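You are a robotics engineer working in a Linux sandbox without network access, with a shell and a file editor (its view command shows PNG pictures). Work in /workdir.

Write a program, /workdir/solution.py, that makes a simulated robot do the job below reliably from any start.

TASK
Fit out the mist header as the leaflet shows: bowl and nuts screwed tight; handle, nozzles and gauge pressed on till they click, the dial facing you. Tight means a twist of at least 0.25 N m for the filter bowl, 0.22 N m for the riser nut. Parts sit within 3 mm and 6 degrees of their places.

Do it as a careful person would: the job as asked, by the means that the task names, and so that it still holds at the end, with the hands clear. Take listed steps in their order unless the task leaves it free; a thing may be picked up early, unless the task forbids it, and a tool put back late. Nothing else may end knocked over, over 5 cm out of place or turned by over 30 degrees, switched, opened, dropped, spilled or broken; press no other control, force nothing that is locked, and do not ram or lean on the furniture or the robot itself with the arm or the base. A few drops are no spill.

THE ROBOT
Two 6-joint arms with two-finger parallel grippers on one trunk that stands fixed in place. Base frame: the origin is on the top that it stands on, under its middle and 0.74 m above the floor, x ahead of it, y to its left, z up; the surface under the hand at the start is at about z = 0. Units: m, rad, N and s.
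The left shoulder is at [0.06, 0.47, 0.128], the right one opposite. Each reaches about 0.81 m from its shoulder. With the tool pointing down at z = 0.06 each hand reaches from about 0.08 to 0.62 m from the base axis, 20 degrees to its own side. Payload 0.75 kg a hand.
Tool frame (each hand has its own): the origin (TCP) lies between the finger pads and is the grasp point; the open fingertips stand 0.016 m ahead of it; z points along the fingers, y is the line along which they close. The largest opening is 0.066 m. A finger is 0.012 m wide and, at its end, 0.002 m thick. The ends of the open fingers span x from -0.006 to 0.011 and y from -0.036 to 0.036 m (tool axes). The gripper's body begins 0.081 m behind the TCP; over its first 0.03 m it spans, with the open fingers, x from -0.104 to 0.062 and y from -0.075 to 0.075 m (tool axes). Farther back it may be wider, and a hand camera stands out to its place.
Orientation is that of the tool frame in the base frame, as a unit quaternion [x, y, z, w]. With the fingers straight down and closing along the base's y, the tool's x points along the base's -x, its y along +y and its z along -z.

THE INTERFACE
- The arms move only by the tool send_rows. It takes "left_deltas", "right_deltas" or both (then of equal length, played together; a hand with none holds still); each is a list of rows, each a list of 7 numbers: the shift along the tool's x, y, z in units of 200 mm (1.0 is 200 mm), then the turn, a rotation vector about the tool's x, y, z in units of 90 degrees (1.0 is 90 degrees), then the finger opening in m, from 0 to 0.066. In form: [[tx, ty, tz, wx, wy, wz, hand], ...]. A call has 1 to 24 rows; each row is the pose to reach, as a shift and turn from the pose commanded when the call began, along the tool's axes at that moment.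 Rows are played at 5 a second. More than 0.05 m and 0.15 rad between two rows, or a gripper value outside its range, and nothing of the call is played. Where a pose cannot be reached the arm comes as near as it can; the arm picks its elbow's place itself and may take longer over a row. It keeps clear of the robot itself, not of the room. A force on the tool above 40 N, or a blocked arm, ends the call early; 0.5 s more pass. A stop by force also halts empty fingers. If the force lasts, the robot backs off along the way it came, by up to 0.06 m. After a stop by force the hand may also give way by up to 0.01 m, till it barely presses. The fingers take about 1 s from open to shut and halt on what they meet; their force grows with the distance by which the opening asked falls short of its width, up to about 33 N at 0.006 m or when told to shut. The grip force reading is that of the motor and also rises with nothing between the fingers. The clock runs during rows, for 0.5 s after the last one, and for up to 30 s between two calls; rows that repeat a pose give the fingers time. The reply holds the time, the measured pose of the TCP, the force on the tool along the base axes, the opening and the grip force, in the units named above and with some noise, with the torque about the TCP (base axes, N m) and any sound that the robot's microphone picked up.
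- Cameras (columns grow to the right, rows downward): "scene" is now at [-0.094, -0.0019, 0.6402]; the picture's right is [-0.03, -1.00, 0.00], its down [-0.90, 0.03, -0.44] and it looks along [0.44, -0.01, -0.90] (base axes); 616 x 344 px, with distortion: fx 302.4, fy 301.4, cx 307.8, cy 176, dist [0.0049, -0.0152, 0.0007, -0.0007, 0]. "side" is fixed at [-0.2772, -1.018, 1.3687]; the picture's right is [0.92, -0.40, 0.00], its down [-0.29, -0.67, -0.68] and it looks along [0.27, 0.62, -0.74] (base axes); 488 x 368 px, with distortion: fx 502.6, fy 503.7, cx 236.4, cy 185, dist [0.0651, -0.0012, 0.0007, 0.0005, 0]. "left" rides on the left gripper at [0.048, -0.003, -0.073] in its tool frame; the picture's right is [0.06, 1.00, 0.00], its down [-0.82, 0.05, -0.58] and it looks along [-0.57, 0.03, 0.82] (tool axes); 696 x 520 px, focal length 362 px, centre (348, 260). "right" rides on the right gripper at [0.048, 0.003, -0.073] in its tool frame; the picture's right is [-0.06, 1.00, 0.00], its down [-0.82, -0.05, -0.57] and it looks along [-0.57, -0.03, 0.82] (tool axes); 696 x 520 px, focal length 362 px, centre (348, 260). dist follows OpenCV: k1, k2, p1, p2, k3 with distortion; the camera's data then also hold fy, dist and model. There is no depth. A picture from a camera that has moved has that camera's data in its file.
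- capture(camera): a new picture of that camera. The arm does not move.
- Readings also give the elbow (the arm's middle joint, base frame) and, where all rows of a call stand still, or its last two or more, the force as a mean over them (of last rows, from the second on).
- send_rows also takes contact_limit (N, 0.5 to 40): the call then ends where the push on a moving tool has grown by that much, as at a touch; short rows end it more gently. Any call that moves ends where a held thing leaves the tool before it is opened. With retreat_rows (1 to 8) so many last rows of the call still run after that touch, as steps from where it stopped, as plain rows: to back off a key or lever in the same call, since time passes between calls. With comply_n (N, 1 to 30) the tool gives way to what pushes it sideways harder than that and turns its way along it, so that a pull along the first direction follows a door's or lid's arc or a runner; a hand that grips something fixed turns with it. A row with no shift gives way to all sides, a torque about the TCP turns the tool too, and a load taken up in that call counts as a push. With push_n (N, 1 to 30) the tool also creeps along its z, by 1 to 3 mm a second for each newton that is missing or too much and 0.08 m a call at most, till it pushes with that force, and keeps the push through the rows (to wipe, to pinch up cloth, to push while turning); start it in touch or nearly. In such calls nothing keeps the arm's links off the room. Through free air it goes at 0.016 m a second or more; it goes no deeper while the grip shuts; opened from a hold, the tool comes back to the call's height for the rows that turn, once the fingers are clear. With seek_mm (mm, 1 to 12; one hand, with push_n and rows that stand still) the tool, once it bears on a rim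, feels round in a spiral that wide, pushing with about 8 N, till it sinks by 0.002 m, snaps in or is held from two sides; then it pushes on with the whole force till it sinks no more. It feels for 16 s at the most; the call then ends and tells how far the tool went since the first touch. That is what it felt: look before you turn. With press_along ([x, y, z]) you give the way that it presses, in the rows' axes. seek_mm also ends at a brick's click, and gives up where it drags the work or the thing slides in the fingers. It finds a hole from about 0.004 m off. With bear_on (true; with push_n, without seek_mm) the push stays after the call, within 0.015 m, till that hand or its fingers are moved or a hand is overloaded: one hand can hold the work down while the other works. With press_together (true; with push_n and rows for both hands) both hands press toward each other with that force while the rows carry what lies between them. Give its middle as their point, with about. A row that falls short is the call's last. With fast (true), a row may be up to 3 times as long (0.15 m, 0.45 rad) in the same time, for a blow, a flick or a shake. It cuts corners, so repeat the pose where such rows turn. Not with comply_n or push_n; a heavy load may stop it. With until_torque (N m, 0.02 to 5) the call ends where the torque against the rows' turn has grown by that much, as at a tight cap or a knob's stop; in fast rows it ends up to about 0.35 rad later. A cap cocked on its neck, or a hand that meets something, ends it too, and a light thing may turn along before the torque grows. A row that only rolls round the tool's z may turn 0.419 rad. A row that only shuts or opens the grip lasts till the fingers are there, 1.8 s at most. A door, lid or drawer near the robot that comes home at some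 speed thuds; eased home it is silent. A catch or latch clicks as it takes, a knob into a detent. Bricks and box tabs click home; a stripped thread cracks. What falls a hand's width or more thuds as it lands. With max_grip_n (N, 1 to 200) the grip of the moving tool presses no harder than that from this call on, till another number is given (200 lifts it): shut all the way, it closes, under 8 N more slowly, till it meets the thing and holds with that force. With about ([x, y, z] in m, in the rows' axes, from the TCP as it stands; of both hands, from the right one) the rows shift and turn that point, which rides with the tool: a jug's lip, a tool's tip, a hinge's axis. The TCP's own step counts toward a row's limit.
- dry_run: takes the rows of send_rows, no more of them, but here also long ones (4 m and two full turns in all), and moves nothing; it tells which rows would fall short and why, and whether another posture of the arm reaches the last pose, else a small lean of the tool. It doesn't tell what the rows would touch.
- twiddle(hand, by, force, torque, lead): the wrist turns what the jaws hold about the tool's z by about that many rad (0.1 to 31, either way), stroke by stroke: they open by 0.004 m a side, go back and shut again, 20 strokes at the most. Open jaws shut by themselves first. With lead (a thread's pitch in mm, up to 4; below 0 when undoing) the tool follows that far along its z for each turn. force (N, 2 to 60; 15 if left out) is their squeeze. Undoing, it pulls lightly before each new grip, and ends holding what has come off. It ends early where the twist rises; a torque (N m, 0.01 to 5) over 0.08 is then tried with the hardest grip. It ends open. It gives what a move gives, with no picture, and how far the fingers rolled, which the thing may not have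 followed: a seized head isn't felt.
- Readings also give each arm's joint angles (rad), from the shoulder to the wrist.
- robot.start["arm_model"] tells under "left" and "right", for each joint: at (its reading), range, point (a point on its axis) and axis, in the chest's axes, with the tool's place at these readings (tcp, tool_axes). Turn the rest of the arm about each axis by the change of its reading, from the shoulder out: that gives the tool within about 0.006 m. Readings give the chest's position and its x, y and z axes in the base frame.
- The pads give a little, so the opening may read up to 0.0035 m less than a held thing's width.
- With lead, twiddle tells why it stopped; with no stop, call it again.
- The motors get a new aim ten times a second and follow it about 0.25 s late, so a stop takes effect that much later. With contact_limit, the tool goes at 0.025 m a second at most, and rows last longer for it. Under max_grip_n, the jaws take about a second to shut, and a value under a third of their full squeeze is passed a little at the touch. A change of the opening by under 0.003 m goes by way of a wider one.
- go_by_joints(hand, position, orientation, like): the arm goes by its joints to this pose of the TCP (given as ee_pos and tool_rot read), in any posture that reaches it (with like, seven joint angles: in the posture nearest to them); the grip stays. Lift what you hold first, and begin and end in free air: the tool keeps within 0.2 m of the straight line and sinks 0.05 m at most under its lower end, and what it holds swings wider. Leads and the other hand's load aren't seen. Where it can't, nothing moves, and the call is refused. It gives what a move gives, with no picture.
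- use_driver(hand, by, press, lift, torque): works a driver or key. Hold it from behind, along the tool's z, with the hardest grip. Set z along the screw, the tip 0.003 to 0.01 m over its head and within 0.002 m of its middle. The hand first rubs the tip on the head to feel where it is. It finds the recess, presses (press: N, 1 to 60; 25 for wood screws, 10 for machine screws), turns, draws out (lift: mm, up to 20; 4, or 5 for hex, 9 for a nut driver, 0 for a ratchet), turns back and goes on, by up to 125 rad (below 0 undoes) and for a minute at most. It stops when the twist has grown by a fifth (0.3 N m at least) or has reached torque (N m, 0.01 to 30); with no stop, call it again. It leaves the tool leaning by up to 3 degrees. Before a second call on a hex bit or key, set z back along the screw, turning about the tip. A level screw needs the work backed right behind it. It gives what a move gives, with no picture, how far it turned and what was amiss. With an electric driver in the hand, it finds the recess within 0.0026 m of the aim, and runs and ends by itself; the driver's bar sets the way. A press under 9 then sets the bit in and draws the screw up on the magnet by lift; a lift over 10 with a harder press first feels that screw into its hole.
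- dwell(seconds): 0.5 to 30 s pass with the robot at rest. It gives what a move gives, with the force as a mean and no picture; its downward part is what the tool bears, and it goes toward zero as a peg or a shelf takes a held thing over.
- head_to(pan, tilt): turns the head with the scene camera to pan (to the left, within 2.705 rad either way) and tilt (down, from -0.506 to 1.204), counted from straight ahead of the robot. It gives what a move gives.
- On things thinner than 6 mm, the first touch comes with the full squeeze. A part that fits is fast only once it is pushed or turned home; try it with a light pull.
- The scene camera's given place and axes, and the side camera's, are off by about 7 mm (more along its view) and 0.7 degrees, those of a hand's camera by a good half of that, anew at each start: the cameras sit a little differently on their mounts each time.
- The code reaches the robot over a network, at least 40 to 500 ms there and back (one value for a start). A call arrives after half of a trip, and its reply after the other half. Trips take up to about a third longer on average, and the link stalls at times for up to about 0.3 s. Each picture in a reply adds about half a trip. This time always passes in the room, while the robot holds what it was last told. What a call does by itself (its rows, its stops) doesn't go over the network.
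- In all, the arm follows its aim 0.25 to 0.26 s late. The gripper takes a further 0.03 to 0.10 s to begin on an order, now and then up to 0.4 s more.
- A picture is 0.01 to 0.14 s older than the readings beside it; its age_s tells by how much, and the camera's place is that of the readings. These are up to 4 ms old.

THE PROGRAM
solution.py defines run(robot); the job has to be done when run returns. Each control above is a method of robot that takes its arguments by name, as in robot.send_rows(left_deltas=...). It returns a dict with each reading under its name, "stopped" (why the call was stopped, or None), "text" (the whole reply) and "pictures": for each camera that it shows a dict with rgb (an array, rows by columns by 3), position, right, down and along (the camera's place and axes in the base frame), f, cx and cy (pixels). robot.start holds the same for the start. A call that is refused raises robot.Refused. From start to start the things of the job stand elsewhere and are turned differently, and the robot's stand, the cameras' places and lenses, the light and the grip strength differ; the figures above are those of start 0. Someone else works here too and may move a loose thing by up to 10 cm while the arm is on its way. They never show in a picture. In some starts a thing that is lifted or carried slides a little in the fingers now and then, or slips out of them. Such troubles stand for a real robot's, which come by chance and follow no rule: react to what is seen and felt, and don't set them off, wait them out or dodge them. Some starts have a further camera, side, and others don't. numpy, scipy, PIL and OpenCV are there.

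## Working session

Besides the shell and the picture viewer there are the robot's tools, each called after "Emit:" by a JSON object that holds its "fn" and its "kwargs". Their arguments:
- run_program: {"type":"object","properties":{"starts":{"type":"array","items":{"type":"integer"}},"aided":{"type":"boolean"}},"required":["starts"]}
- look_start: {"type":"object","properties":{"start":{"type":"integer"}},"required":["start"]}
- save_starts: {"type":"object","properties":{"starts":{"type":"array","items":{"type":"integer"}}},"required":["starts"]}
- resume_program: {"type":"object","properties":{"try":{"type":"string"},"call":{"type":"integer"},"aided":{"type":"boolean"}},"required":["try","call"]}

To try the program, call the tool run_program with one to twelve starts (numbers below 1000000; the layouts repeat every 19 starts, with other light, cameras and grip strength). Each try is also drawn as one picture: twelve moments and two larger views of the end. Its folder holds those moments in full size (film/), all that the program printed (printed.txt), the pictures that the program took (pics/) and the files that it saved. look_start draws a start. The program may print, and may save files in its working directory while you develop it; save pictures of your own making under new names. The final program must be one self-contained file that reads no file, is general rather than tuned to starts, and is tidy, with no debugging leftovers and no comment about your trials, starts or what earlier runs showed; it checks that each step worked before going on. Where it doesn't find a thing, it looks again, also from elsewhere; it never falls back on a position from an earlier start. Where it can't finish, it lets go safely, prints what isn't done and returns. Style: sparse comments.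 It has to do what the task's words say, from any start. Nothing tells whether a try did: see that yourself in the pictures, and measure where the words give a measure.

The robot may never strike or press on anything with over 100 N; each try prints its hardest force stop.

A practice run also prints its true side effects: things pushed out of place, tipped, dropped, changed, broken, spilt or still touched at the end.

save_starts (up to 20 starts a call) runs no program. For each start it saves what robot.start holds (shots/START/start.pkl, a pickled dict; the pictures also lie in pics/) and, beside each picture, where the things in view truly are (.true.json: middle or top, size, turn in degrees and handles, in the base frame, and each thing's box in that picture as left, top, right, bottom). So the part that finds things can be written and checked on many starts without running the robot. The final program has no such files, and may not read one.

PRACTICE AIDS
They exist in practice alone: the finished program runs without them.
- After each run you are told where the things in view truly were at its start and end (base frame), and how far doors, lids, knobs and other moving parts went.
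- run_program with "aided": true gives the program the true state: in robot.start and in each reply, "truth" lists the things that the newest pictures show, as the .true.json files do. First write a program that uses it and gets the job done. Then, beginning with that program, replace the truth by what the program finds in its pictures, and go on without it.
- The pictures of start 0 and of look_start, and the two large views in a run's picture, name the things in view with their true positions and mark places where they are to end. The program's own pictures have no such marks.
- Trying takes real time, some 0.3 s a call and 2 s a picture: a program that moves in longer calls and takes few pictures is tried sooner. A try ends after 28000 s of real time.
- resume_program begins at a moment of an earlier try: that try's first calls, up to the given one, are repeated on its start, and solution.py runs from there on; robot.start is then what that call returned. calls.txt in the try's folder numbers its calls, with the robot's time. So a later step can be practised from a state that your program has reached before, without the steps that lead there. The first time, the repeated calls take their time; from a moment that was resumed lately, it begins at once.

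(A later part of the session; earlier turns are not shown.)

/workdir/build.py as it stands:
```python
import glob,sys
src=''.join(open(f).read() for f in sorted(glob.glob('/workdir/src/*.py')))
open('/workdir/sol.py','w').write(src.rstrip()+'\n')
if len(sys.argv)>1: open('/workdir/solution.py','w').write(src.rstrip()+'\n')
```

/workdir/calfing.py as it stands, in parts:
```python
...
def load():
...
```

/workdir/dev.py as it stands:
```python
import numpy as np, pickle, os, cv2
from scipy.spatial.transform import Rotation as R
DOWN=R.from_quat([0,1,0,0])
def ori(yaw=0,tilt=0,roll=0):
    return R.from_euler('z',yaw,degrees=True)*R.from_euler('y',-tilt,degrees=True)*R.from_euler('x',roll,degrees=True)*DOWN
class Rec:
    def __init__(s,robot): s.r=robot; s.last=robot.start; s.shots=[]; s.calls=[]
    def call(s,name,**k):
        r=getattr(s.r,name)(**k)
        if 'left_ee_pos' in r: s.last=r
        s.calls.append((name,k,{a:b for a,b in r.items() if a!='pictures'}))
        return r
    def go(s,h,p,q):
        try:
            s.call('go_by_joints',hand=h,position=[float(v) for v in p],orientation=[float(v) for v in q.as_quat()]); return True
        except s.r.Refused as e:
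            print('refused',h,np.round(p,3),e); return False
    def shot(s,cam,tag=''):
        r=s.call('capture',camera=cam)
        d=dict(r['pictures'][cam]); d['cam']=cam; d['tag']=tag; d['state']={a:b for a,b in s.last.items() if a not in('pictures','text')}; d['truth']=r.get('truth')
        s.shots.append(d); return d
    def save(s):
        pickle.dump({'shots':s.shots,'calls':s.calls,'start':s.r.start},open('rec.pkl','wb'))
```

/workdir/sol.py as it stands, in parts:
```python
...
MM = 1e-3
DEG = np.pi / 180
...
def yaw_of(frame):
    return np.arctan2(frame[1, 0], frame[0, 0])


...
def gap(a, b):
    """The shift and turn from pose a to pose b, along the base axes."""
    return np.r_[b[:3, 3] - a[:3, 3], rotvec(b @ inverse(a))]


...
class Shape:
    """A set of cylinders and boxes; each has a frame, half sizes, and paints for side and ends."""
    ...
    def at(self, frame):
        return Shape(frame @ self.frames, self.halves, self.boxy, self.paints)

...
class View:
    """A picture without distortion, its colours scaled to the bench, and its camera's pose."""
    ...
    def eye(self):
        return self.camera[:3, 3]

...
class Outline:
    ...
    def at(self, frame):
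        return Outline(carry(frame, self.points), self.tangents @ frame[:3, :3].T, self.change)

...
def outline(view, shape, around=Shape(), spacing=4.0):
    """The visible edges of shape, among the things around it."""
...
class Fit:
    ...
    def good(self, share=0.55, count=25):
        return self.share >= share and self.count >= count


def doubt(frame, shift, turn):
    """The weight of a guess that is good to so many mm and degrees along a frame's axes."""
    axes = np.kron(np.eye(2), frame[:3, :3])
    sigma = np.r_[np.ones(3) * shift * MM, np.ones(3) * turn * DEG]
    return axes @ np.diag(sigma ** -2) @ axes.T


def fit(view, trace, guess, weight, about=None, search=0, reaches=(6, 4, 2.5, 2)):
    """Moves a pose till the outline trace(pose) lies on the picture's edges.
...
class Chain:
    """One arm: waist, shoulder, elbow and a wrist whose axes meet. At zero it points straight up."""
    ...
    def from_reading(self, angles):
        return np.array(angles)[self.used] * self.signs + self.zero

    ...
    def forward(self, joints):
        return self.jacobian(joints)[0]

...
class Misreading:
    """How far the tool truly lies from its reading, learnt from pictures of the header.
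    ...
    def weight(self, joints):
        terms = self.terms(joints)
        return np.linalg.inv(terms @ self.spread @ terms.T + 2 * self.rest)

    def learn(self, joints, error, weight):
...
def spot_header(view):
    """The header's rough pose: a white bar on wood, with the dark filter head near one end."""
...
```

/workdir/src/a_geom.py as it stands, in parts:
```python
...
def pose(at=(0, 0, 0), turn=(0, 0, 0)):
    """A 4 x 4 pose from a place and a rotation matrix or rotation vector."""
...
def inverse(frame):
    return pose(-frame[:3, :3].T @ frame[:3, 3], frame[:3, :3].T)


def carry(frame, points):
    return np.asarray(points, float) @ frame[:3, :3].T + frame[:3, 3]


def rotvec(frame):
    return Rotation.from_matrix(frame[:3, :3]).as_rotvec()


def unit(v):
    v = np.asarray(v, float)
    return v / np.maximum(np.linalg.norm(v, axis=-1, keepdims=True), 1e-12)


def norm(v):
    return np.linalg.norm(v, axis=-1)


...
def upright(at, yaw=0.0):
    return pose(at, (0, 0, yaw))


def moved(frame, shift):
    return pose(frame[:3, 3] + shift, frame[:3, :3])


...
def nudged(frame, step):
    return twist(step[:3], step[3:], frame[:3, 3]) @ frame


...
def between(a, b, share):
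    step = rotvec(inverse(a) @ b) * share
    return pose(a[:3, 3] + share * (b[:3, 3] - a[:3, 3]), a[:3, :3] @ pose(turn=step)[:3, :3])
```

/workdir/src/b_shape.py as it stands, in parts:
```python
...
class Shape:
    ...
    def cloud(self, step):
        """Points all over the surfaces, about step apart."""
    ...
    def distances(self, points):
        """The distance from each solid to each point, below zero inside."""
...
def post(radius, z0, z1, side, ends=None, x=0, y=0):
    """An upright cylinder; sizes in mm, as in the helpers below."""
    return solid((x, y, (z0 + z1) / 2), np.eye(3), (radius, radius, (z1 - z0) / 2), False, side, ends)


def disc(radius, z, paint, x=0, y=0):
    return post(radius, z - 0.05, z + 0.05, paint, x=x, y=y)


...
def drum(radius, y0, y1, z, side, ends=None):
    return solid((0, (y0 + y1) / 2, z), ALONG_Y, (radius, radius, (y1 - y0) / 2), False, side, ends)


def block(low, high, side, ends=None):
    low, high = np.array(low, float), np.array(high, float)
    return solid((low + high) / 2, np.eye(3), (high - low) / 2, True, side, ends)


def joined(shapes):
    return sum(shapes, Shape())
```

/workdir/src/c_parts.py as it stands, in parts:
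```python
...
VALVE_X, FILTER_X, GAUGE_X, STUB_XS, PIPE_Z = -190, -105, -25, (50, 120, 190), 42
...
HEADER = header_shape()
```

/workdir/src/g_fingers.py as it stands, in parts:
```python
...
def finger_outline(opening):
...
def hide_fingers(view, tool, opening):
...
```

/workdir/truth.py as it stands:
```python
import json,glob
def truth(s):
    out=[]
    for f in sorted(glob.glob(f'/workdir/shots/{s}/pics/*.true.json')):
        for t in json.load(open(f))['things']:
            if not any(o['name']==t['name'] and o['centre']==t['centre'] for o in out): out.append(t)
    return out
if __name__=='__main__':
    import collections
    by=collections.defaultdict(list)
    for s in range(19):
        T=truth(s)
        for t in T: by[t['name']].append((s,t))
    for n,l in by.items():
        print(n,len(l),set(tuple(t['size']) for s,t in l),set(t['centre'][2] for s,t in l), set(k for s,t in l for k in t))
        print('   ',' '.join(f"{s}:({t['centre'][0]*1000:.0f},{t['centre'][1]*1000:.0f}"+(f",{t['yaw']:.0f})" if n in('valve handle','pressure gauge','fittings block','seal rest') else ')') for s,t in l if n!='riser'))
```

View /workdir/view/a.png

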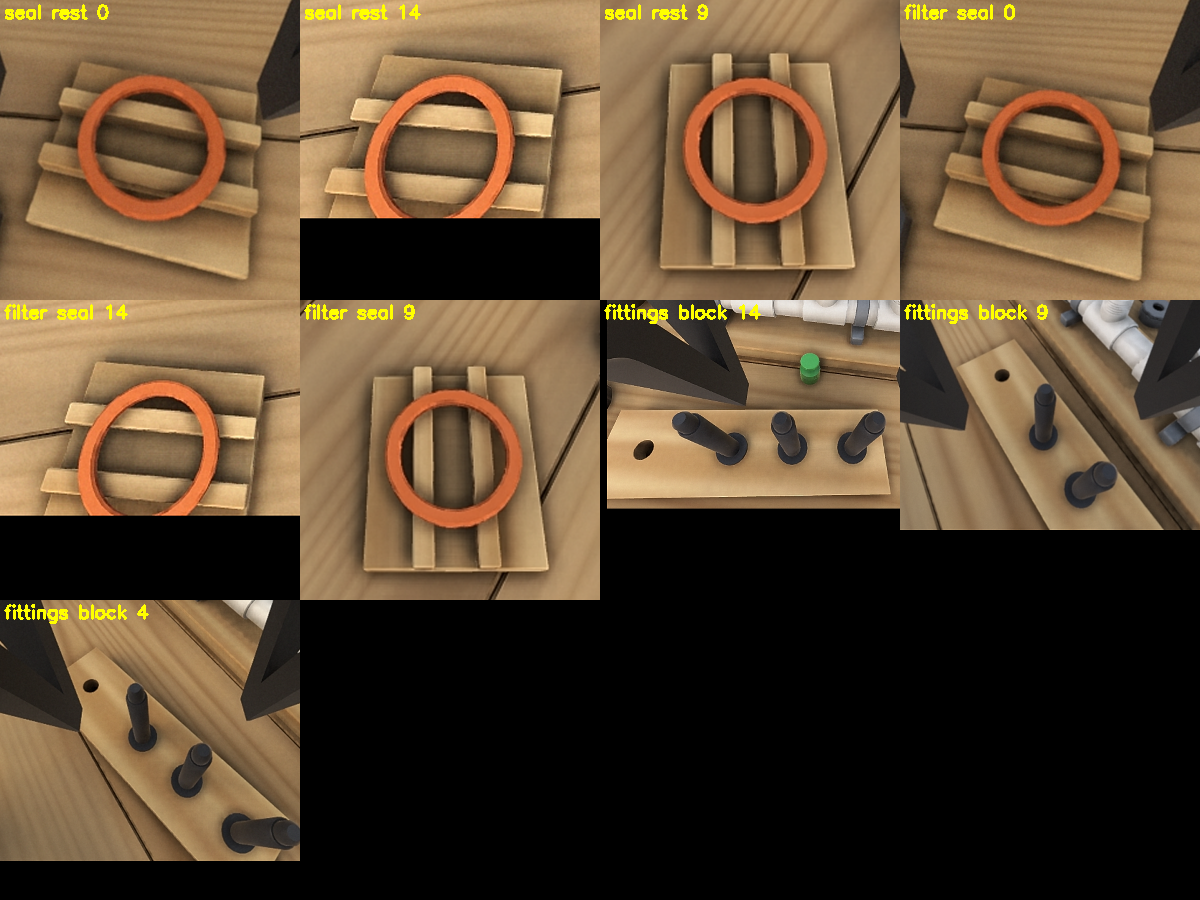

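```bash
cd /workdir && cat >> src/c_parts.py <<'E'

class Kind:
    """A kind of part. Its frame has the origin under its foot and z up, as it is fitted.

    The fingers take it width wide at the height grip, with the point that lies ahead of the TCP.
    On the header its foot first meets something at the height mouth and ends at seat. All in mm.
    """

    def __init__(self, name, solids, width, grip, ahead, mouth, seat, way, period=0.0):
        self.name, self.shape, self.way, self.period = name, joined(solids), way, period
        self.width, self.grip, self.ahead, self.mouth, self.seat = np.array(
            [width, grip, ahead, mouth, seat]) * MM
        self.cloud = self.shape.cloud(12 * MM)
        self.height, self.radius = self.cloud[:, 2].max(), norm(self.cloud[:, :2]).max()


SEAL = Kind("seal", [post(27.07, 1.2, 3.7, "orange"), disc(21, 3.7, "wood")],
            width=54, grip=2.5, ahead=13.5, mouth=81.4, seat=63.7, way="lay")
SCREEN = Kind("screen", [post(12.6, 0, 7.9, "blue"), post(11.43, 7.9, 68.5, "mesh"),
                         post(12.6, 68.5, 76.65, "blue"), disc(9.3, 76.65, "hole")],
              width=25, grip=66, ahead=5, mouth=81.4, seat=67, way="lay")
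BOWL = Kind("bowl", [post(26.5, 0, 23.6, "black"), post(24.56, 23.6, 74.5, "glass"),
                     post(21.6, 74.5, 83.1, "glass")],
            width=49, grip=50, ahead=5, mouth=144, seat=68, way="screw")
RISER = Kind("riser", [post(5.5, 0, 14, "black"), post(11.1, 14, 16.9, "black"),
                       post(5.92, 16.9, 84.1, "black"), post(4.38, 84.1, 91.5, "black"),
                       post(3.2, 91.5, 94.6, "black")],
             width=12, grip=65, ahead=5, mouth=79.55, seat=65.5, way="lay")
NUT = Kind("nut", [post(17.3, 0.3, 18.6, "slate", "grey"), disc(6.45, 18.6, "hole")],
           width=35, grip=11.5, ahead=8, mouth=160, seat=67.5, way="screw")
NOZZLE = Kind("nozzle", [post(9.4, 0, 18.1, "leaf", "green"), post(1.6, 18.1, 29.2, "leaf"),
                         post(8.37, 29.2, 32, "leaf", "green")],
              width=19, grip=12, ahead=8, mouth=160, seat=149.5, way="press")
HANDLE = Kind("handle", [block((-29.7, -6.41, 1.26), (29.7, 6.41, 19), "red")],
              width=13, grip=13, ahead=10, mouth=78.5, seat=66.5, way="press", period=np.pi)
GAUGE = Kind("gauge", [drum(25.14, -7.3, 11.3, 54.6, "black"), drum(25.27, -13.2, -7.3, 54.6, "steel"),
                       drum(22.85, -13.3, -13.2, 54.6, "white"), post(5.1, 0, 15.8, "brass"),
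                       post(8.5, 15.8, 24, "brass"), post(5, 24, 54, "brass")],
             width=24.5, grip=59, ahead=6, mouth=75.5, seat=60, way="press", period=2 * np.pi)

# The leaflet's steps, in order: a part and where along the pipe it goes.
STEPS = ([(kind, FILTER_X) for kind in (SEAL, SCREEN, BOWL)]
         + [(kind, x) for kind in (RISER, NUT, NOZZLE) for x in STUB_XS]
         + [(HANDLE, VALVE_X), (GAUGE, GAUGE_X)])


E
cat >> src/g_fingers.py <<'E'
def camera_mount(hand):
    """Where the hand camera is meant to sit, in the tool frame."""
    sin, cos = np.sin(34.85 * DEG), np.cos(34.85 * DEG)
    axes = np.array([[0, 1, 0], [-cos, 0, -sin], [-sin, 0, cos]]).T
    return pose(turn=Z * (-3.43 if hand == "left" else 3.43) * DEG) @ pose((0.048, 0, -0.073), axes)


def gripper(opening):
    """The gripper as boxes in the tool frame: five for its body, then four for each finger."""
    boxes = [((-25, -78, -111), (30, 78, -81)), ((30, -12, -100), (66, 12, -73)),
             ((-106, -30, -160), (-45, 30, -105)), ((-30, -30, -230), (35, 30, -111)),
             ((-60, -30, -160), (-30, 30, -111))]
    pad = opening / MM / 2
    for x0, x1, y0, y1, z0, z1 in ((-27, 33, 2, 32, -81, -40), (-18, 25, 1, 26, -40, -15),
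                                   (-9, 16, 0, 15, -15, 2), (-4, 12, 0, 7, 2, 16)):
        boxes += [((x0, pad + y0, z0), (x1, pad + y1, z1)), ((x0, -pad - y1, z0), (x1, -pad - y0, z1))]
    return joined(block(low, high, "any") for low, high in boxes)


E
cat > src/i_arm.py <<'E'
# ---------------------------------------------------------------- moving an arm

OPEN = 0.066


class Arm:
    """Moves a hand to true poses. Each joint's aim leads it by its sag and its friction."""

    def __init__(self, robot, hand):
        self.robot, self.hand = robot, hand
        self.chain = Chain(robot.start["arm_model"][hand], robot.start["chest position"])
        self.misreading = Misreading(self.chain)
        self.mount = camera_mount(hand)
        self.sag = np.array([0, -12, -8, 0, 0, 0]) * 1e-3
        self.friction = np.array([5, 9, 9, 4.5, 2.5, 5]) * 1e-3
        self.way, self.opening, self.held, self.load = np.zeros(6), OPEN, None, None
        self.read(robot.start)

    def read(self, reply):
        """Takes in a reply; the aim counts as unknown till play or free_up says otherwise."""
        joints = self.chain.from_reading(reply[self.hand + "_joint angles"])
        tool, jacobian = self.chain.jacobian(joints)
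        slope, miss = jacobian[:3], reply[self.hand + "_ee_pos"] - tool[:3, 3]
        self.joints = joints + slope.T @ np.linalg.solve(slope @ slope.T + 0.07 * np.eye(3), miss)
        self.gap, self.force = reply[self.hand + "_finger_gap"], np.array(reply[self.hand + "_force"])
        self.aim, self.sure = self.joints + self.sag, False
        return reply

    def true_pose(self, joints):
        return nudged(self.chain.forward(joints), self.misreading.error(joints))

    @property
    def tool(self):
        return self.true_pose(self.joints)

    def solve(self, tool, spare=0.0, rounds=3):
        """The joint readings at which the tool truly has this pose, or None."""
        joints = self.chain.solve(pulled_in(self.chain, tool, 0.6), -1e-3)
        for _ in range(rounds):
            if joints is not None:
                joints = self.chain.solve(nudged(tool, -self.misreading.error(joints)), spare)
        return joints

    def free_up(self):
        """In free air: sets the aim anew, after a call that left it unknown."""
        if not self.sure:
            aim = self.joints + self.sag
            tool = self.chain.forward(aim)
            self.read(self.robot.go_by_joints(
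                hand=self.hand, position=tool[:3, 3].tolist(),
                orientation=Rotation.from_matrix(tool[:3, :3]).as_quat().tolist(),
                like=list(self.robot.dwell(seconds=0.5)[self.hand + "_joint angles"])))
            self.aim, self.sure, self.way = aim, True, np.zeros(6)

    def send(self, aims, **options):
        start = inverse(self.chain.forward(self.aim))
        steps = [start @ self.chain.forward(aim) for aim in aims]
        rows = [[*(s[:3, 3] / 0.2).tolist(), *(rotvec(s) / (np.pi / 2)).tolist(), float(self.opening)]
                for s in steps]
        sure = self.sure
        reply = self.read(self.robot.send_rows(**{self.hand + "_deltas": rows}, **options))
        if not reply["stopped"] and "push_n" not in options:
            self.aim, self.sure = aims[-1], sure
        return reply

    def play(self, path, **options):
        """Takes the joints along path; gives the last reply."""
        before, lead_before, way_before = self.joints, self.aim - self.joints, self.way
        aims, joints, lead = [], before, lead_before
        for goal in path:
            moving = np.abs(goal - joints) > np.array([3, 3, 3, 6, 6, 20]) * 1e-4
            self.way = np.where(moving, np.sign(goal - joints), self.way)
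            lead = np.where(moving, self.sag + self.friction * self.way, lead)
            joints = np.where(moving, goal, joints)
            aims.append(joints + lead)
        aims.append(aims[-1])
        for i in range(0, len(aims), 24):
            reply = self.send(aims[i:i + 24], **options)
            if reply["stopped"]:
                return reply
        if not options:
            self.learn_friction(before, lead_before, way_before)
        return reply

    def learn_friction(self, before, lead_before, way_before):
        lead, went = self.aim - self.joints, np.abs(self.joints - before)
        if self.sure and went.max() < 0.08:
            turned = (went > 1e-3) & (self.way * way_before < 0)
            measured = np.clip(np.abs(lead - lead_before) / 2, 0.5 * self.friction, 1.5 * self.friction)
            self.friction = np.where(turned, 0.7 * self.friction + 0.3 * measured, self.friction)
        self.sag = np.clip(lead - self.friction * self.way, -0.06, 0.06)

    def straight(self, start, goal, step):
        """Joint angles along a line; None if some of it is out of reach."""
        miss = gap(start, goal)
        count = int(max(norm(miss[:3]) / step, norm(miss[3:]) / 0.08)) + 1
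        path = [self.solve(between(start, goal, (i + 1) / count)) for i in range(count)]
        return None if any(joints is None for joints in path) else path

    def line(self, goal, step=12 * MM, **options):
        path = self.straight(self.tool, goal, step)
        if path is None:
            raise Trouble("out of reach")
        return self.play(path, **options)

    def settle(self, goal, within=0.35 * MM):
        for _ in range(6):
            miss = gap(self.tool, goal)
            if norm(miss[:3]) < within and norm(miss[3:]) < 20 * within:
                break
            self.line(goal)

    def fingers(self, opening, **options):
        self.opening = opening
        return self.send([self.aim], **options)

    def look(self):
        view = View(self.robot.capture(camera=self.hand)["pictures"][self.hand])
        view.camera = self.tool @ self.mount
        hide_fingers(view, self.tool, self.gap)
        return view

    def find_mount(self, picture):
        """Finds how the camera sits from the open fingers in its picture."""
        view = View(picture)
        view.camera = camera_mount(self.hand)
        found = fit(view, finger_outline(self.gap).at, np.eye(4), doubt(np.eye(4), 4, 0.4),
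                    about=view.eye, search=36, reaches=(10, 6, 4, 2.5, 2))
        if found.good(0.5):
            self.mount = inverse(found.frame) @ view.camera
        return found.good(0.5)

    def find_self(self, view, header, around):
        """Corrects the tool's pose, and the view's, by where the header shows in the view."""
        tool = self.tool
        found = fit(view, lambda frame: outline(view, HEADER.at(frame), around(frame @ inverse(header))),
                    header, self.misreading.weight(self.joints), about=tool[:3, 3],
                    search=50, reaches=(12, 8, 6, 4, 2.5, 2, 2))
        if found.good(0.6, 100):
            error = gap(self.chain.forward(self.joints), header @ inverse(found.frame) @ tool)
            self.misreading.learn(self.joints, error, found.weight)
            view.camera = self.tool @ self.mount
        return found.good(0.6, 100)


class Trouble(Exception):
    """A step went wrong."""


def pulled_in(chain, tool, reach):
    """The pose, shifted level toward the shoulder till the wrist is within reach of it."""
    wrist = chain.wrist(tool)
    excess = norm(wrist[:2]) - np.sqrt(max(reach ** 2 - wrist[2] ** 2, 0.02))
    return moved(tool, -max(excess, 0) * unit(wrist * (1, 1, 0)))


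E
cat > src/j_plan.py <<'E'
# ---------------------------------------------------------------- planning

DOWN = np.diag([-1.0, 1.0, -1.0])
PAD_X = 2 * MM
TILTS = np.array([0, 7, -7, 14, -14, 21, -21, 28, -28]) * DEG


def grasp(kind, yaw, tilt):
    """The tool's pose in a part's frame; with tilt above zero the camera's side is the lower."""
    return (upright(Z * kind.grip, yaw) @ pose(turn=-Y * tilt) @ pose(turn=DOWN)
            @ pose((-PAD_X, 0, -kind.ahead)))


def room(body, tool, cloud):
    """How far each solid of body, carried by the tool, keeps from the cloud and the bench."""
    near = carry(inverse(tool), cloud[norm(cloud - carry(tool, -0.08 * Z)) < 0.19])
    frames = tool @ body.frames
    above = frames[:, 2, 3] - (np.abs(frames[:, 2, :3]) * body.halves).sum(1) + 2 * MM
    return np.minimum(body.distances(near).min(1, initial=0.1), above)


def crowding(rooms):
    """The cost of passing things that closely; the gripper's body wants more room than its fingers."""
    scale = np.where(np.arange(len(rooms)) < 5, 8 * MM, 3 * MM)
    return np.exp(-np.maximum(rooms, -0.01) / scale).sum() * 4 + 20 * (rooms.min() < 0)


def strain(arm, tools):
    """The cost of the postures for these poses; infinite if one is out of reach."""
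    cost = 0.0
    for tool in tools:
        joints = arm.solve(tool, 0.1, rounds=1)
        if joints is None:
            return np.inf
        cost = max(cost, (np.exp(-(joints[2] - 0.2) / 0.15) + np.exp(-(joints[4] - 0.3) / 0.2)
                          + np.exp((joints[2] - 2.6) / 0.1) + 0.1 * (joints[5] / 2) ** 2))
    return cost


def best_grasp(arm, kind, frame, tilt, rise, cloud, liking=None):
    """The cheapest yaw for holding a part at frame and rise above it: (cost, tool's pose in the part)."""
    body, options = gripper(min(kind.width + 14 * MM, OPEN)), []
    for yaw in (0, np.pi) if kind.period else np.arange(24) * 15 * DEG:
        tool = frame @ grasp(kind, yaw, tilt)
        cost = strain(arm, [tool, moved(tool, rise * Z)]) + (liking(tool) if liking else 0)
        options.append((cost, yaw, tool))
    best = (np.inf, None)
    for cost, yaw, tool in sorted(options, key=lambda option: option[:2]):
        if cost >= best[0]:
            break
        cost += max(crowding(room(body, moved(tool, up * Z), cloud)) for up in (0, rise / 2, rise))
        best = min(best, (cost, grasp(kind, yaw, tilt)), key=lambda option: option[0])
    return best


def sweep(chain, start, goal):
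    """Joint angles from start to goal, in steps that one row may take."""
    path = start + np.linspace(0, 1, 9)[:, None] * (goal - start)
    tools = [chain.forward(joints) for joints in path]
    steps = np.array([gap(a, b) for a, b in zip(tools, tools[1:])])
    count = int(8 * max(norm(steps[:, :3]).max() / 0.034, norm(steps[:, 3:]).max() / 0.11)) + 1
    return list(start + np.linspace(0, 1, count + 1)[1:, None] * (goal - start))


def route(arm, goal, cloud):
    """A path to goal that goes up, over and down, well clear of things."""
    start, body = arm.tool, gripper(arm.opening)
    if arm.load is not None:
        body += arm.load.kind.shape.at(arm.held)
    best = (np.inf, None)
    lowest = max(start[2, 3], goal[2, 3])
    for reach in (0.585, 0.5, 0.4):
        for height in np.arange(lowest, max(lowest + 0.01, 0.32), 0.03):
            over = [pulled_in(arm.chain, moved(end, Z * (height - end[2, 3])), max(
                reach, norm(arm.chain.wrist(end)) - 0.3 * (height - end[2, 3]) - 0.585 + reach)) for end in (start, goal)]
            up, down = arm.straight(start, over[0], 20 * MM), arm.straight(over[1], goal, 20 * MM)
            landing = arm.solve(over[1])
            if up is None or down is None or landing is None:
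                continue
            across = sweep(arm.chain, up[-1], landing)
            cost = 0.01 * (len(up) + len(across) + len(down))
            for joints in across + up + down:
                if cost < best[0]:
                    tool = arm.true_pose(joints)
                    away = min(norm(tool[:3, 3] - end[:3, 3]) for end in (start, goal))
                    spare = room(body, tool, cloud).min()
                    cost += np.exp(-max(spare, -0.01) / min(1 * MM + 0.1 * away, 8 * MM)) * min(away / 0.02, 1) * 4
            best = min(best, (cost, up + across + down), key=lambda option: option[0])
    if best[1] is None:
        raise Trouble("no way there")
    return best[1]


E
python3 build.py && python3 -c "import sol; print([(k.name,len(k.cloud),round(k.height,3),round(k.radius,3)) for k,_ in sol.STEPS])"
```

```text
[('seal', 170, np.float64(0.004), np.float64(0.027)), ('screen', 224, np.float64(0.077), np.float64(0.013)), ('bowl', 388, np.float64(0.083), np.float64(0.027)), ('riser', 152, np.float64(0.095), np.float64(0.011)), ('riser', 152, np.float64(0.095), np.float64(0.011)), ('riser', 152, np.float64(0.095), np.float64(0.011)), ('nut', 98, np.float64(0.019), np.float64(0.017)), ('nut', 98, np.float64(0.019), np.float64(0.017)), ('nut', 98, np.float64(0.019), np.float64(0.017)), ('nozzle', 94, np.float64(0.032), np.float64(0.009)), ('nozzle', 94, np.float64(0.032), np.float64(0.009)), ('nozzle', 94, np.float64(0.032), np.float64(0.009)), ('handle', 50, np.float64(0.019), np.float64(0.03)), ('gauge', 384, np.float64(0.08), np.float64(0.029))]
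```

```bash
cd /workdir && cat > plan0.py <<'E'
import pickle,time
from sol import *
from truth import truth
np.set_printoptions(linewidth=200,suppress=True,precision=1)
NAMES={'filter seal':SEAL,'filter screen':SCREEN,'filter bowl':BOWL,'riser':RISER,'riser nut':NUT,'mist nozzle':NOZZLE,'valve handle':HANDLE,'pressure gauge':GAUGE}
class Fake:
    def __init__(s,st): s.start=st
Hs=pickle.load(open('Hs.pkl','rb'))
BODY=joined([post(60,0,65,'any',x=-5),post(45,65,500,'any',x=-10)]+[post(r,0,z,'any',x=60,y=y) for y in(470,-470) for r,z in((110,15),(78,160))])
if __name__=='__main__':
  for s in range(19):
    t0=time.time()
    st=pickle.load(open(f'shots/{s}/start.pkl','rb')); arms=[Arm(Fake(st),h) for h in('left','right')]; H=Hs[s]
    T=truth(s); things=[(NAMES[t['name']],upright((*t['centre'][:2],t['foot_top_z'][0]),t['yaw']*DEG)) for t in T if t['name'] in NAMES]
    lf=[t for t in T if t['name']=='leaflet']
    L=upright((*lf[0]['centre'][:2],0),lf[0]['yaw']*DEG) if lf else upright((H[0,3]+.215,H[1,3],0),-np.pi/2)
    leaf=block((-210,0,0),(210,3,297),'any').at(L@pose((0,-.096,0),(-26.8*DEG,0,0)))
    fixed=np.vstack([BODY.cloud(.02),leaf.cloud(.02)]); hc=HEADER.at(H).cloud(.015); done=[]; o=f'{s}: '
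    for kind,x in STEPS:
        seat=H@pose((x*MM,0,kind.seat)); best=(np.inf,None)
        pc=np.vstack([hc]+[carry(f,k.cloud) for k,f in done]); l=carry(inverse(seat),pc); pc=pc[(norm(l[:,:2])>.03)|(l[:,2]>kind.height)]
        for i,(k,f) in enumerate(things):
            if k is not kind: continue
            others=np.vstack([fixed]+[carry(g,kk.cloud) for j,(kk,g) in enumerate(things) if j!=i])
            for arm in arms:
                for tilt in TILTS:
                    c=(tilt/(14*DEG))**2*.5
                    if c>best[0]: break
                    a,ga=best_grasp(arm,kind,f,tilt,.03,np.vstack([others,hc]+[carry(g,kk.cloud) for kk,g in done]))
                    if c+a>best[0] or ga is None: continue
                    seats=[seat] if kind is not HANDLE else [seat,seat@pose(turn=Z*np.pi)]
                    if kind.period:
                        b=np.inf
                        for y in (0,np.pi):
                          g=grasp(kind,y,tilt); tool=f@g
                          aa=strain(arm,[tool,moved(tool,.03*Z)])+crowding(room(gripper(kind.width+.014),tool,np.vstack([others,hc])))
                          for se in seats:
                            tool=se@g; bb=aa+strain(arm,[tool,moved(tool,(kind.mouth-kind.seat+.012)*Z)])+crowding(room(gripper(kind.width+.014),tool,np.vstack([others,pc])))
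                            b=min(b,bb)
                        a=0
                    else: b,gb=best_grasp(arm,kind,seat,tilt,kind.mouth-kind.seat+.012,np.vstack([others,pc]))
                    if a+b+c<best[0]: best=(a+b+c,(i,arm.hand[0],tilt,a,b))
        if best[1] is None:
            i=[i for i,(k,f) in enumerate(things) if k is kind][0]; o+=f'{kind.name[:3]}:RELAY '
        else:
            i,h,tilt,a,b=best[1]; o+=f'{kind.name[:3]}:{h}{tilt/DEG:.0f}'+(f'({a:.0f},{b:.0f}) ' if a+b>2 else ' ')
        things.pop(i); done.append((kind,seat))
    print(o,round(time.time()-t0,1))
E
python3 plan0.py
```

```text
0: sea:l-7 scr:l0 bow:l0 ris:l0 ris:r0 ris:r0 nut:r14(3,3) nut:r0(1,2) nut:r14(6,1) noz:r-14(2,0) noz:r0 noz:r28(65,0) han:l0 gau:l-7  20.1
1: sea:l0 scr:l0 bow:l0 ris:l0 ris:r0 ris:r0 nut:l14(3,1) nut:r0(1,2) nut:r-7(3,2) noz:r-14(2,1) noz:r0 noz:l28(29,0) han:l0 gau:RELAY  25.4
2: sea:l0 scr:l0 bow:l0 ris:r0 ris:r0 ris:r0 nut:r0(1,2) nut:r0(1,2) nut:r0(2,2) noz:r-7 noz:r0 noz:r0 han:l0 gau:l7  14.2
3: sea:l0 scr:l0 bow:l0 ris:l0 ris:l14 ris:r7 nut:l0(1,2) nut:l14(3,3) nut:r14(3,1) noz:l-28(3,0) noz:r-28(2,0) noz:l28(15,1) han:l21(0,9) gau:l0  14.8
4: sea:l-7 scr:l0 bow:l0 ris:l0 ris:r0 ris:r0 nut:r14(3,3) nut:r0(2,2) nut:r0(2,2) noz:r-14(2,0) noz:r0 noz:l28(8,0) han:l0 gau:l0  22.4
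5: sea:l0 scr:l0 bow:l7 ris:r0 ris:r0 ris:r0 nut:r0(1,2) nut:r0(1,2) nut:r0(1,2) noz:r0 noz:r0 noz:r0(3,0) han:l0 gau:l-14  14.8
6: sea:l0 scr:l0 bow:l0 ris:r0 ris:r0 ris:r0 nut:r0(2,2) nut:r0(2,2) nut:r-7(2,2) noz:r0 noz:r0 noz:r-7 han:l0 gau:l0  21.5
7: sea:l0 scr:l0 bow:l0 ris:l0 ris:r0 ris:r0 nut:r14(3,3) nut:r0(1,2) nut:r-7(5,2) noz:r-14 noz:r-7 noz:r-21(2,0) han:l0 gau:l7(0,6)  31.2
8: sea:l-7 scr:l0 bow:l0 ris:l7 ris:r0 ris:r0 nut:r7(2,2) nut:r0(1,2) nut:r0(1,2) noz:r-7 noz:r0 noz:r0 han:l0(0,28) gau:RELAY  14.6
9: sea:l0 scr:l0 bow:l7 ris:r7 ris:r0 ris:r0 nut:r7(2,2) nut:r0(1,2) nut:r14(7,1) noz:r-7 noz:r0 noz:r-14(2,0) han:l-7(0,36) gau:l14  14.8
10: sea:l0 scr:l0 bow:l0 ris:l7 ris:r0 ris:r0 nut:r14(3,3) nut:r0(1,2) nut:r0(1,2) noz:r-14 noz:r0 noz:r0 han:l0 gau:l0  20.2
11: sea:l0 scr:l0 bow:l0 ris:l7 ris:l14 ris:r14 nut:l7(2,2) nut:r-28(2,5) nut:r14(3,2) noz:l-7 noz:l-21(2,0) noz:r-14 han:l0 gau:l0  17.8
12: sea:l0 scr:l0 bow:r-28 ris:r0 ris:r0 ris:r0 nut:r0(1,2) nut:r0(1,2) nut:r0(1,2) noz:r0 noz:r0 noz:r0 han:l-28 gau:r-7  18.4
13: sea:l0 scr:l0 bow:l0 ris:l0 ris:l7 ris:r7 nut:l-28(40,2) nut:r-28(2,3) nut:r7(2,2) noz:l0 noz:l7(2,0) noz:r-7 han:l-14 gau:l0  13.3
14: sea:l0 scr:l0 bow:l7 ris:r7 ris:r0 ris:r0 nut:r7(2,3) nut:r0(1,2) nut:r0(1,2) noz:r-7 noz:r21(8,0) noz:r-28(36,0) han:l28(0,7) gau:r-21(0,4)  19.1
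15: sea:l0 scr:l0 bow:l0 ris:r0 ris:r0 ris:r0 nut:r0(1,2) nut:r0(1,2) nut:r-7(4,2) noz:r0 noz:r0 noz:r0 han:l0 gau:l7  20.3
16: sea:l0 scr:l0 bow:l0 ris:l14 ris:r0 ris:r0 nut:l14(3,2) nut:r0(1,2) nut:r0(1,2) noz:r-14 noz:r0 noz:r0 han:l0 gau:l0  17.5
17: sea:l0 scr:l0 bow:l0 ris:l0 ris:r0 ris:r0 nut:l0(2,2) nut:r0(1,2) nut:r0(1,2) noz:l0 noz:r0 noz:r0 han:l0 gau:l0  17.7
18: sea:l0 scr:l0 bow:l0 ris:r7 ris:r0 ris:r0 nut:l14(3,1) nut:r0(1,2) nut:r21(57,1) noz:r-14 noz:r0 noz:r0 han:l0 gau:RELAY  15.4
```

```bash
cd /workdir && cat > rec.py <<'E'
"""dev: recorder around the robot"""
import pickle,os,re,time,numpy as np
np.set_printoptions(linewidth=220,suppress=True,precision=1)
class Recorder:
    def __init__(s,robot):
        s.r=robot; s.start=robot.start; s.Refused=robot.Refused; s.calls=[]; s.truth=robot.start.get('truth'); s.f=open('log.txt','w'); s.t=0
        m=re.search(r'start(\d+)',os.getcwd()); s.n=int(m.group(1)) if m else -1
    def log(s,*a): print(f'[{len(s.calls)} {s.t:.0f}]',*a,file=s.f,flush=True)
    def __getattr__(s,name):
        def call(**k):
            try: r=getattr(s.r,name)(**k)
            except s.Refused as e:
                s.calls.append((name,k,e.args)); s.log('REFUSED',name,e); raise
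            s.calls.append((name,k,r)); s.t=r.get('time',s.t)
            if r.get('truth') is not None and name=='capture': s.truth=r['truth']
            extra=[l for l in r['text'].split('\n') if not re.match(r'(time|left|right|chest|head pan)[_ :,]',l)] if name!='capture' else []
            if extra or r.get('stopped'): s.log('  <',name,{a:b for a,b in k.items() if 'deltas' not in a and a not in('position','orientation','like')},r.get('stopped'),extra)
            return r
        return call
    def save(s):
        s.f.flush(); pickle.dump({'calls':s.calls,'start':s.start},open('rec.pkl','wb'))
E
cat > proto.py <<'E'
from sol import *
import sol, traceback
from rec import Recorder
from plan0 import NAMES,BODY
from truth import truth
class Thing:
    def __init__(s,kind,frame): s.kind,s.frame=kind,frame
    @property
    def shape(s): return s.kind.shape.at(s.frame)
    @property
    def cloud(s): return carry(s.frame,s.kind.cloud)
def show(f): return np.r_[f[:3,3]/MM,rotvec(f)/DEG]
class Job:
    def __init__(s,R):
        s.R=R; s.log=R.log; s.arms=[Arm(R,h) for h in('left','right')]
        v=View(R.start['pictures']['scene']); H=spot_header(v)
        s.header=fit(v,lambda T:outline(v,HEADER.at(T),spacing=2),H,doubt(H,(15,15,1),(.3,.3,3)),search=8,reaches=(3,2,2)).frame
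        s.header=upright((*s.header[:2,3],0),yaw_of(s.header)); s.log('header',show(s.header))
        T=truth(R.n%19); s.loose=[Thing(NAMES[t['name']],upright((*t['centre'][:2],t['foot_top_z'][0]),t['yaw']*DEG)) for t in T if t['name'] in NAMES]; s.fitted=[]
        lf=[t for t in T if t['name']=='leaflet']; H=s.header
        L=upright((*lf[0]['centre'][:2],0),lf[0]['yaw']*DEG) if lf else upright((H[0,3]+.215,H[1,3],0),-np.pi/2)
        leaf=block((-210,0,0),(210,3,297),'any').at(L@pose((0,-.096,0),(-26.8*DEG,0,0)))
        s.fixed=np.vstack([BODY.cloud(.02),leaf.cloud(.02),HEADER.at(H).cloud(.015)])
        b=[t for t in T if t['name']=='fittings block'][0]; s.block=block((-105,-30,0),(105,30,22),'wood').at(upright((*b['centre'][:2],0),b['yaw']*DEG))
        for a in s.arms: s.log(a.hand,'mount',a.find_mount(R.start['pictures'][a.hand]),show(inverse(camera_mount(a.hand))@a.mount))
    def cloud(s,*without): return np.vstack([s.fixed]+[t.cloud for t in s.loose+s.fitted if t not in without])
    def shapes(s,*without): return joined(t.shape for t in s.loose+s.fitted if t not in without)
    def travel(s,a,goal):
        a.free_up(); r=a.play(route(a,goal,s.cloud()))
        s.log('travel',a.hand,show(goal)[:3],'miss',gap(a.tool,goal)*1e3,'sag',a.sag*1e3,'fr',a.friction*1e3)
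        if r['stopped']: raise Trouble(r['stopped'])
    def park(s,a):
        s.travel(a,pose((0.2,0.52 if a.hand=='left' else -0.52,0.3),DOWN))
    def find_self(s,a,v):
        t0=a.tool; others=s.shapes(); held=a.load.kind.shape.at(a.tool@a.held) if a.load else Shape()
        ok=a.find_self(v,s.header,lambda m:others.at(m)+held); s.log('find_self',ok,gap(t0,a.tool)[:3]/MM,gap(t0,a.tool)[3:]/DEG); return ok
    def calibrate(s,a):
        side=1 if a.hand=='left' else -1
        for x,yaw,z in((-60*side,0,.2),(-150*side,-50*side,.17),(-150*side,35*side,.15)):
            g=pulled_in(a.chain,upright(carry(s.header,(x*MM,-.02,z)),yaw*DEG)@pose(turn=DOWN),.57)
            s.travel(a,g); s.find_self(a,a.look())
    def refine(s,t,v,far,search):
        k=t.kind; around=s.shapes(t)+HEADER.at(s.header)+s.block
        f=fit(v,lambda T:outline(v,k.shape.at(T),around+(block((-105,-30,0),(105,30,22),'wood').at(T@pose((0,0,-.008))) if k is RISER else Shape()),spacing=3),t.frame,doubt(t.frame,(far,far,1.5),(.4,.4,15 if k.period else .01)),search=search,reaches=(8,5,3,2,2))
        s.log('refine',k.name,round(f.share,2),f.count,gap(t.frame,f.frame)[:3]/MM,gap(t.frame,f.frame)[3:]/DEG,'z',f.frame[2,3]/MM)
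        if f.good(.5): t.frame=upright(f.frame[:3,3],yaw_of(f.frame))
        return f.good(.5)
    def in_hand(s,a,v,loose=1):
        k=a.load.kind; around=s.shapes()+HEADER.at(s.header); tool=a.tool; G=tool@a.held
        f=fit(v,lambda T:outline(v,k.shape.at(T),around,spacing=3),G,doubt(tool,np.array((2,.5,1))*loose,np.array((1,3,1 if k.period else .1))*loose),about=carry(G,Z*k.grip),search=10,reaches=(6,4,3,2,2))
        new=inverse(tool)@f.frame; s.log('in hand',round(f.share,2),f.count,'foot',gap(a.held,new)[:3]/MM,gap(a.held,new)[3:]/DEG,'gap',a.gap/MM)
        if f.good(.5): a.held=new
    def tell(s,k,near):
        name=[n for n,kk in NAMES.items() if kk is k][0]
        c=[t for t in s.R.truth or [] if t['name']==name]
        if c:
            t=min(c,key=lambda t:norm(np.array(t['centre'])-near[:3,3])); s.log('TRUTH',{a:b for a,b in t.items() if a not in('box','size')},'believed',show(near))
    def plan(s,kind,seat):
        best=(np.inf,None); pc=s.cloud(); l=carry(inverse(seat),pc); pc=pc[(norm(l[:,:2])>.03)|(l[:,2]>kind.height)]; rise=kind.mouth-kind.seat+.012
        look=lambda tool: .5*(1-tool[:3,0]@-X)
        for t in [t for t in s.loose if t.kind is kind]:
            for arm in s.arms:
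                for tilt in TILTS:
                    c=(tilt/(14*DEG))**2*.5
                    if c>best[0]: break
                    if kind.period:
                        for y in (0,np.pi):
                            g=grasp(kind,y,tilt); tool=t.frame@g; body=gripper(kind.width+.014)
                            aa=strain(arm,[tool,moved(tool,.03*Z)])+crowding(room(body,tool,s.cloud(t)))
                            for se in ([seat,seat@pose(turn=Z*np.pi)] if kind is HANDLE else [seat]):
                                tool=se@g; bb=aa+strain(arm,[tool,moved(tool,rise*Z)])+crowding(room(body,tool,pc))
                                if bb+c<best[0]: best=(bb+c,(t,arm,g,se))
                        continue
                    a,ga=best_grasp(arm,kind,t.frame,tilt,.03,s.cloud(t))
                    if c+a>best[0] or ga is None: continue
                    b,gb=best_grasp(arm,kind,seat,tilt,rise,pc,look)
                    if a+b+c<best[0]: best=(a+b+c,(t,arm,ga,seat@gb@inverse(ga)))
        s.log('plan',kind.name,best[0],best[1] and (best[1][1].hand,show(best[1][2])))
        if best[1] is None: raise Trouble('no plan')
        return best[1]
    def pick(s,a,t,hold):
        k=t.kind; a.opening=min(k.width+.024,OPEN); tool=t.frame@hold
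        s.travel(a,pulled_in(a.chain,moved(tool,Z*max(.13-tool[2,3],.06)),.59))
        if not s.refine(t,a.look(),20,36): raise Trouble('not seen')
        rise=max(k.height-k.grip,0)+.025
        s.travel(a,moved(t.frame@hold,Z*rise)); a.line(moved(t.frame@hold,Z*(rise-.012)))
        s.refine(t,a.look(),3,8)
        a.line(moved(t.frame@hold,Z*.004),step=.008); a.line(t.frame@hold); a.settle(t.frame@hold)
        s.log('at grasp miss',gap(a.tool,t.frame@hold)*1e3,'force',a.force)
        a.held=inverse(a.tool)@t.frame
        r=a.fingers(0.0); s.log('shut gap',a.gap/MM,r[a.hand+'_finger_force'],'miss',gap(a.tool,t.frame@hold)*1e3)
        a.load=t; s.loose.remove(t)
        r=a.line(moved(a.tool,Z*.03),step=.008)
        s.in_hand(a,a.look()); s.tell(k,a.tool@a.held)
    def goal(s,a,seat,up): return moved(seat,Z*up)@inverse(a.held)
    def align(s,a,seat,up):
        a.line(s.goal(a,seat,up+.002)); a.line(s.goal(a,seat,up)); a.settle(s.goal(a,seat,up))
        s.log('aligned',up/MM,gap(a.tool@a.held,moved(seat,Z*up))*1e3,'force',a.force)
    def check(s,a,seat):
        v=a.look(); s.find_self(a,v); s.in_hand(a,v); s.log('  off seat',gap(seat,a.tool@a.held)[:3]/MM,gap(seat,a.tool@a.held)[3:]/DEG); s.tell(a.load.kind,a.tool@a.held)
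    def down(s,a,seat,up,**o):
        r=a.line(s.goal(a,seat,up),step=.004,**o); s.log('down to',up/MM,'is',gap(seat,a.tool@a.held)[:3]/MM,gap(seat,a.tool@a.held)[3:]/DEG,'force',a.force,'gap',a.gap/MM); return r
    def insert(s,a,seat):
        k=a.load.kind; m=k.mouth-k.seat
        s.travel(a,s.goal(a,seat,m+.012)); s.check(a,seat)
        s.align(a,seat,m+.003); s.check(a,seat); s.align(a,seat,m+.001)
        s.down(a,seat,m-.004)
        if m>.03:
            s.down(a,seat,.022); s.check(a,seat); s.align(a,seat,.017)
        for up in (.008,.004,0,-.004): 
            if up<m-.005: s.down(a,seat,up)
        s.check(a,seat)
    def release(s,a,seat):
        t=a.load; a.load=None; t.frame=seat; a.fingers(min(t.kind.width+.016,OPEN))
        a.line(pulled_in(a.chain,moved(a.tool,Z*.03),.6),step=.008); s.fitted.append(t)
        v=a.look(); s.find_self(a,v); s.tell(t.kind,seat)
    def step(s,kind,x):
        seat=s.header@pose((x*MM,0,kind.seat)); t,a,hold,seat=s.plan(kind,seat)
        if s.busy not in (None,a): s.park(s.busy)
        s.busy=a; s.pick(a,t,hold); s.insert(a,seat)
        if kind.way=='press':
            for i in range(2):
                r=a.play([a.joints]*4,push_n=15+10*i); s.log('pushed',gap(seat,a.tool@a.held)[:3]/MM,a.force)
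                if 'click' in r['text']: break
            s.check(a,seat)
        if kind.way=='screw':
            for i in range(3):
                r=a.read(s.R.twiddle(hand=a.hand,by=15.0,force=25.0,torque=0.4,lead=2.0)); s.log('twiddled',gap(seat,a.tool@a.held)[:3]/MM,a.force,a.gap)
                a.look(); s.tell(kind,seat)
                if r['stopped'] or 'twist' in r['text']: break
            a.opening=a.gap
        s.release(a,seat)
def run(robot):
    R=Recorder(robot)
    try:
        j=Job(R); j.busy=None
        for a in j.arms: j.park(a)
        for a in j.arms: j.calibrate(a); j.park(a)
        for i in SUB[R.n]:
            R.log('=========',STEPS[i][0].name); j.step(*STEPS[i])
        j.park(j.busy)
    except Exception: R.log(traceback.format_exc()); print(traceback.format_exc()[-300:])
    R.save()
SUB={2:[0,1,2],6:[3,6,9],17:[12,13]}
E
echo "from proto import run" > solution.py
cat > fake.py <<'E'
"""dev: a crude stand-in to catch typos"""
import pickle,numpy as np,os,sys
from sol import *
class Fake:
    class Refused(Exception): pass
    def __init__(s,n):
        s.start=pickle.load(open(f'/workdir/shots/{n}/start.pkl','rb')); s.ch={h:Chain(s.start['arm_model'][h],s.start['chest position']) for h in('left','right')}
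        s.T={h:s.ch[h].forward(s.ch[h].from_reading(s.start[h+'_joint angles'])) for h in s.ch}; s.g={h:.066 for h in s.ch}
    def reply(s):
        r=dict(s.start); r['text']=''; r['pictures']={}
        for h,c in s.ch.items():
            q=(c.solve(s.T[h],-.01)-c.zero)*c.signs; r[h+'_joint angles']=list(np.insert(q,2,0)); r[h+'_ee_pos']=list(s.T[h][:3,3]); r[h+'_finger_gap']=s.g[h]
        return r
    def send_rows(s,left_deltas=None,right_deltas=None,**o):
        for h,rows in(('left',left_deltas),('right',right_deltas)):
            if rows:
                assert len(rows)<=24; last=np.eye(4)
                for r in rows:
                    p=pose(np.array(r[:3])*.2,np.array(r[3:6])*np.pi/2); g=gap(last,p); assert norm(g[:3])<=.05 and norm(g[3:])<=.15,(g,); last=p
                s.T[h]=s.T[h]@last; s.g[h]=rows[-1][6]
        return s.reply()
    def go_by_joints(s,hand,position,orientation,like=None): s.T[hand]=pose(position,Rotation.from_quat(orientation).as_matrix()); return s.reply()
    def dwell(s,seconds): return s.reply()
    def twiddle(s,**k): return s.reply()
    def head_to(s,**k): return s.reply()
    def capture(s,camera): return {'stopped':None,'text':'','pictures':{camera:s.start['pictures'][camera]}}
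E
mkdir -p /tmp/x_start6 && cd /tmp/x_start6 && time python3 -c "
import proto,fake
proto.Job.refine=lambda *a:True
proto.Job.in_hand=lambda *a:True
proto.Job.find_self=lambda *a:True
proto.run(fake.Fake(6))"; tail -30 log.txt | cut -c1-200
```

```text
Traceback (most recent call last):
  File "<string>", line 2, in <module>
    import proto,fake
  File "/workdir/proto.py", line 4, in <module>
    from plan0 import NAMES,BODY
  File "/workdir/plan0.py", line 8, in <module>
    Hs=pickle.load(open('Hs.pkl','rb'))
                   ~~~~^^^^^^^^^^^^^^^
FileNotFoundError: [Errno 2] No such file or directory: 'Hs.pkl'

real	0m0.485s
user	0m0.574s
sys	0m0.070s
tail: cannot open 'log.txt' for reading: No such file or directory
```

```bash
cd /workdir && sed -i "s#open('Hs.pkl'#open('/workdir/Hs.pkl'#" plan0.py && cd /tmp/x_start6 && time python3 -c "
import proto,fake
proto.Job.refine=lambda *a:True
proto.Job.in_hand=lambda *a:True
proto.Job.find_self=lambda *a:True
proto.run(fake.Fake(6))"; tail -30 log.txt | cut -c1-200
```

```text
[125 0] travel right [294.3 -16.1 192. ] miss [ 0.1 -0.3  1.2 -0.   0.1 -0.5] sag [-0.2  0.3 -2.1  0.2  2.1 -0.8] fr [0.2 0.3 2.1 0.2 2.1 0.8]
[126 0]   off seat [-0.1  0.3 21.3] [ 0. -0.  0.]
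[127 0]   < send_rows {} None ['']
[128 0]   < send_rows {} None ['']
[128 0] aligned 13.500000000000009 [ 0.2 -0.1  0.   0.   0.1 -0.5] force [-0.8 -0.2  0.3]
[129 0]   off seat [-0.2  0.1 13.5] [-0. -0.  0.]
[130 0]   < send_rows {} None ['']
[131 0]   < send_rows {} None ['']
[131 0] aligned 11.50000000000001 [ 0.2 -0.1  0.   0.   0.1 -0.5] force [-0.8 -0.2  0.3]
[132 0]   < send_rows {} None ['']
[132 0] down to 6.500000000000009 is [ 0.2 -0.1  6.5] [-0. -0. -0.] force [-0.8 -0.2  0.3] gap 0.0
[133 0]   < send_rows {} None ['']
[133 0] down to 4.0 is [-0.2  0.1  4. ] [-0. -0.  0.] force [-0.8 -0.2  0.3] gap 0.0
[134 0]   < send_rows {} None ['']
[134 0] down to 0.0 is [ 0.2 -0.1 -0. ] [-0. -0. -0.] force [-0.8 -0.2  0.3] gap 0.0
[135 0]   < send_rows {} None ['']
[135 0] down to -4.0 is [-0.2  0.1 -4. ] [-0. -0.  0.] force [-0.8 -0.2  0.3] gap 0.0
[136 0]   off seat [-0.2  0.1 -4. ] [-0. -0.  0.]
[137 0]   < send_rows {'push_n': 15} None ['']
[137 0] pushed [-0.2  0.1 -4. ] [-0.8 -0.2  0.3]
[138 0]   < send_rows {'push_n': 25} None ['']
[138 0] pushed [-0.2  0.1 -4. ] [-0.8 -0.2  0.3]
[139 0]   off seat [-0.2  0.1 -4. ] [-0. -0.  0.]
[140 0]   < send_rows {} None ['']
[141 0]   < send_rows {} None ['']
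[143 0]   < dwell {'seconds': 0.5} None ['']
[144 0]   < go_by_joints {'hand': 'right'} None ['']
[145 0]   < send_rows {} None ['']
[146 0]   < send_rows {} None ['']
[146 0] travel right [ 200. -520.  300.] miss [-0.2  0.1  0.4 -0.   0.4 -1.9] sag [ 0.2  0.3 -2.1  0.   2.1  0.8] fr [0.2 0.3 2.1 0.2 2.1 0.8]
real	0m16.847s
user	0m16.886s
sys	0m0.152s
```

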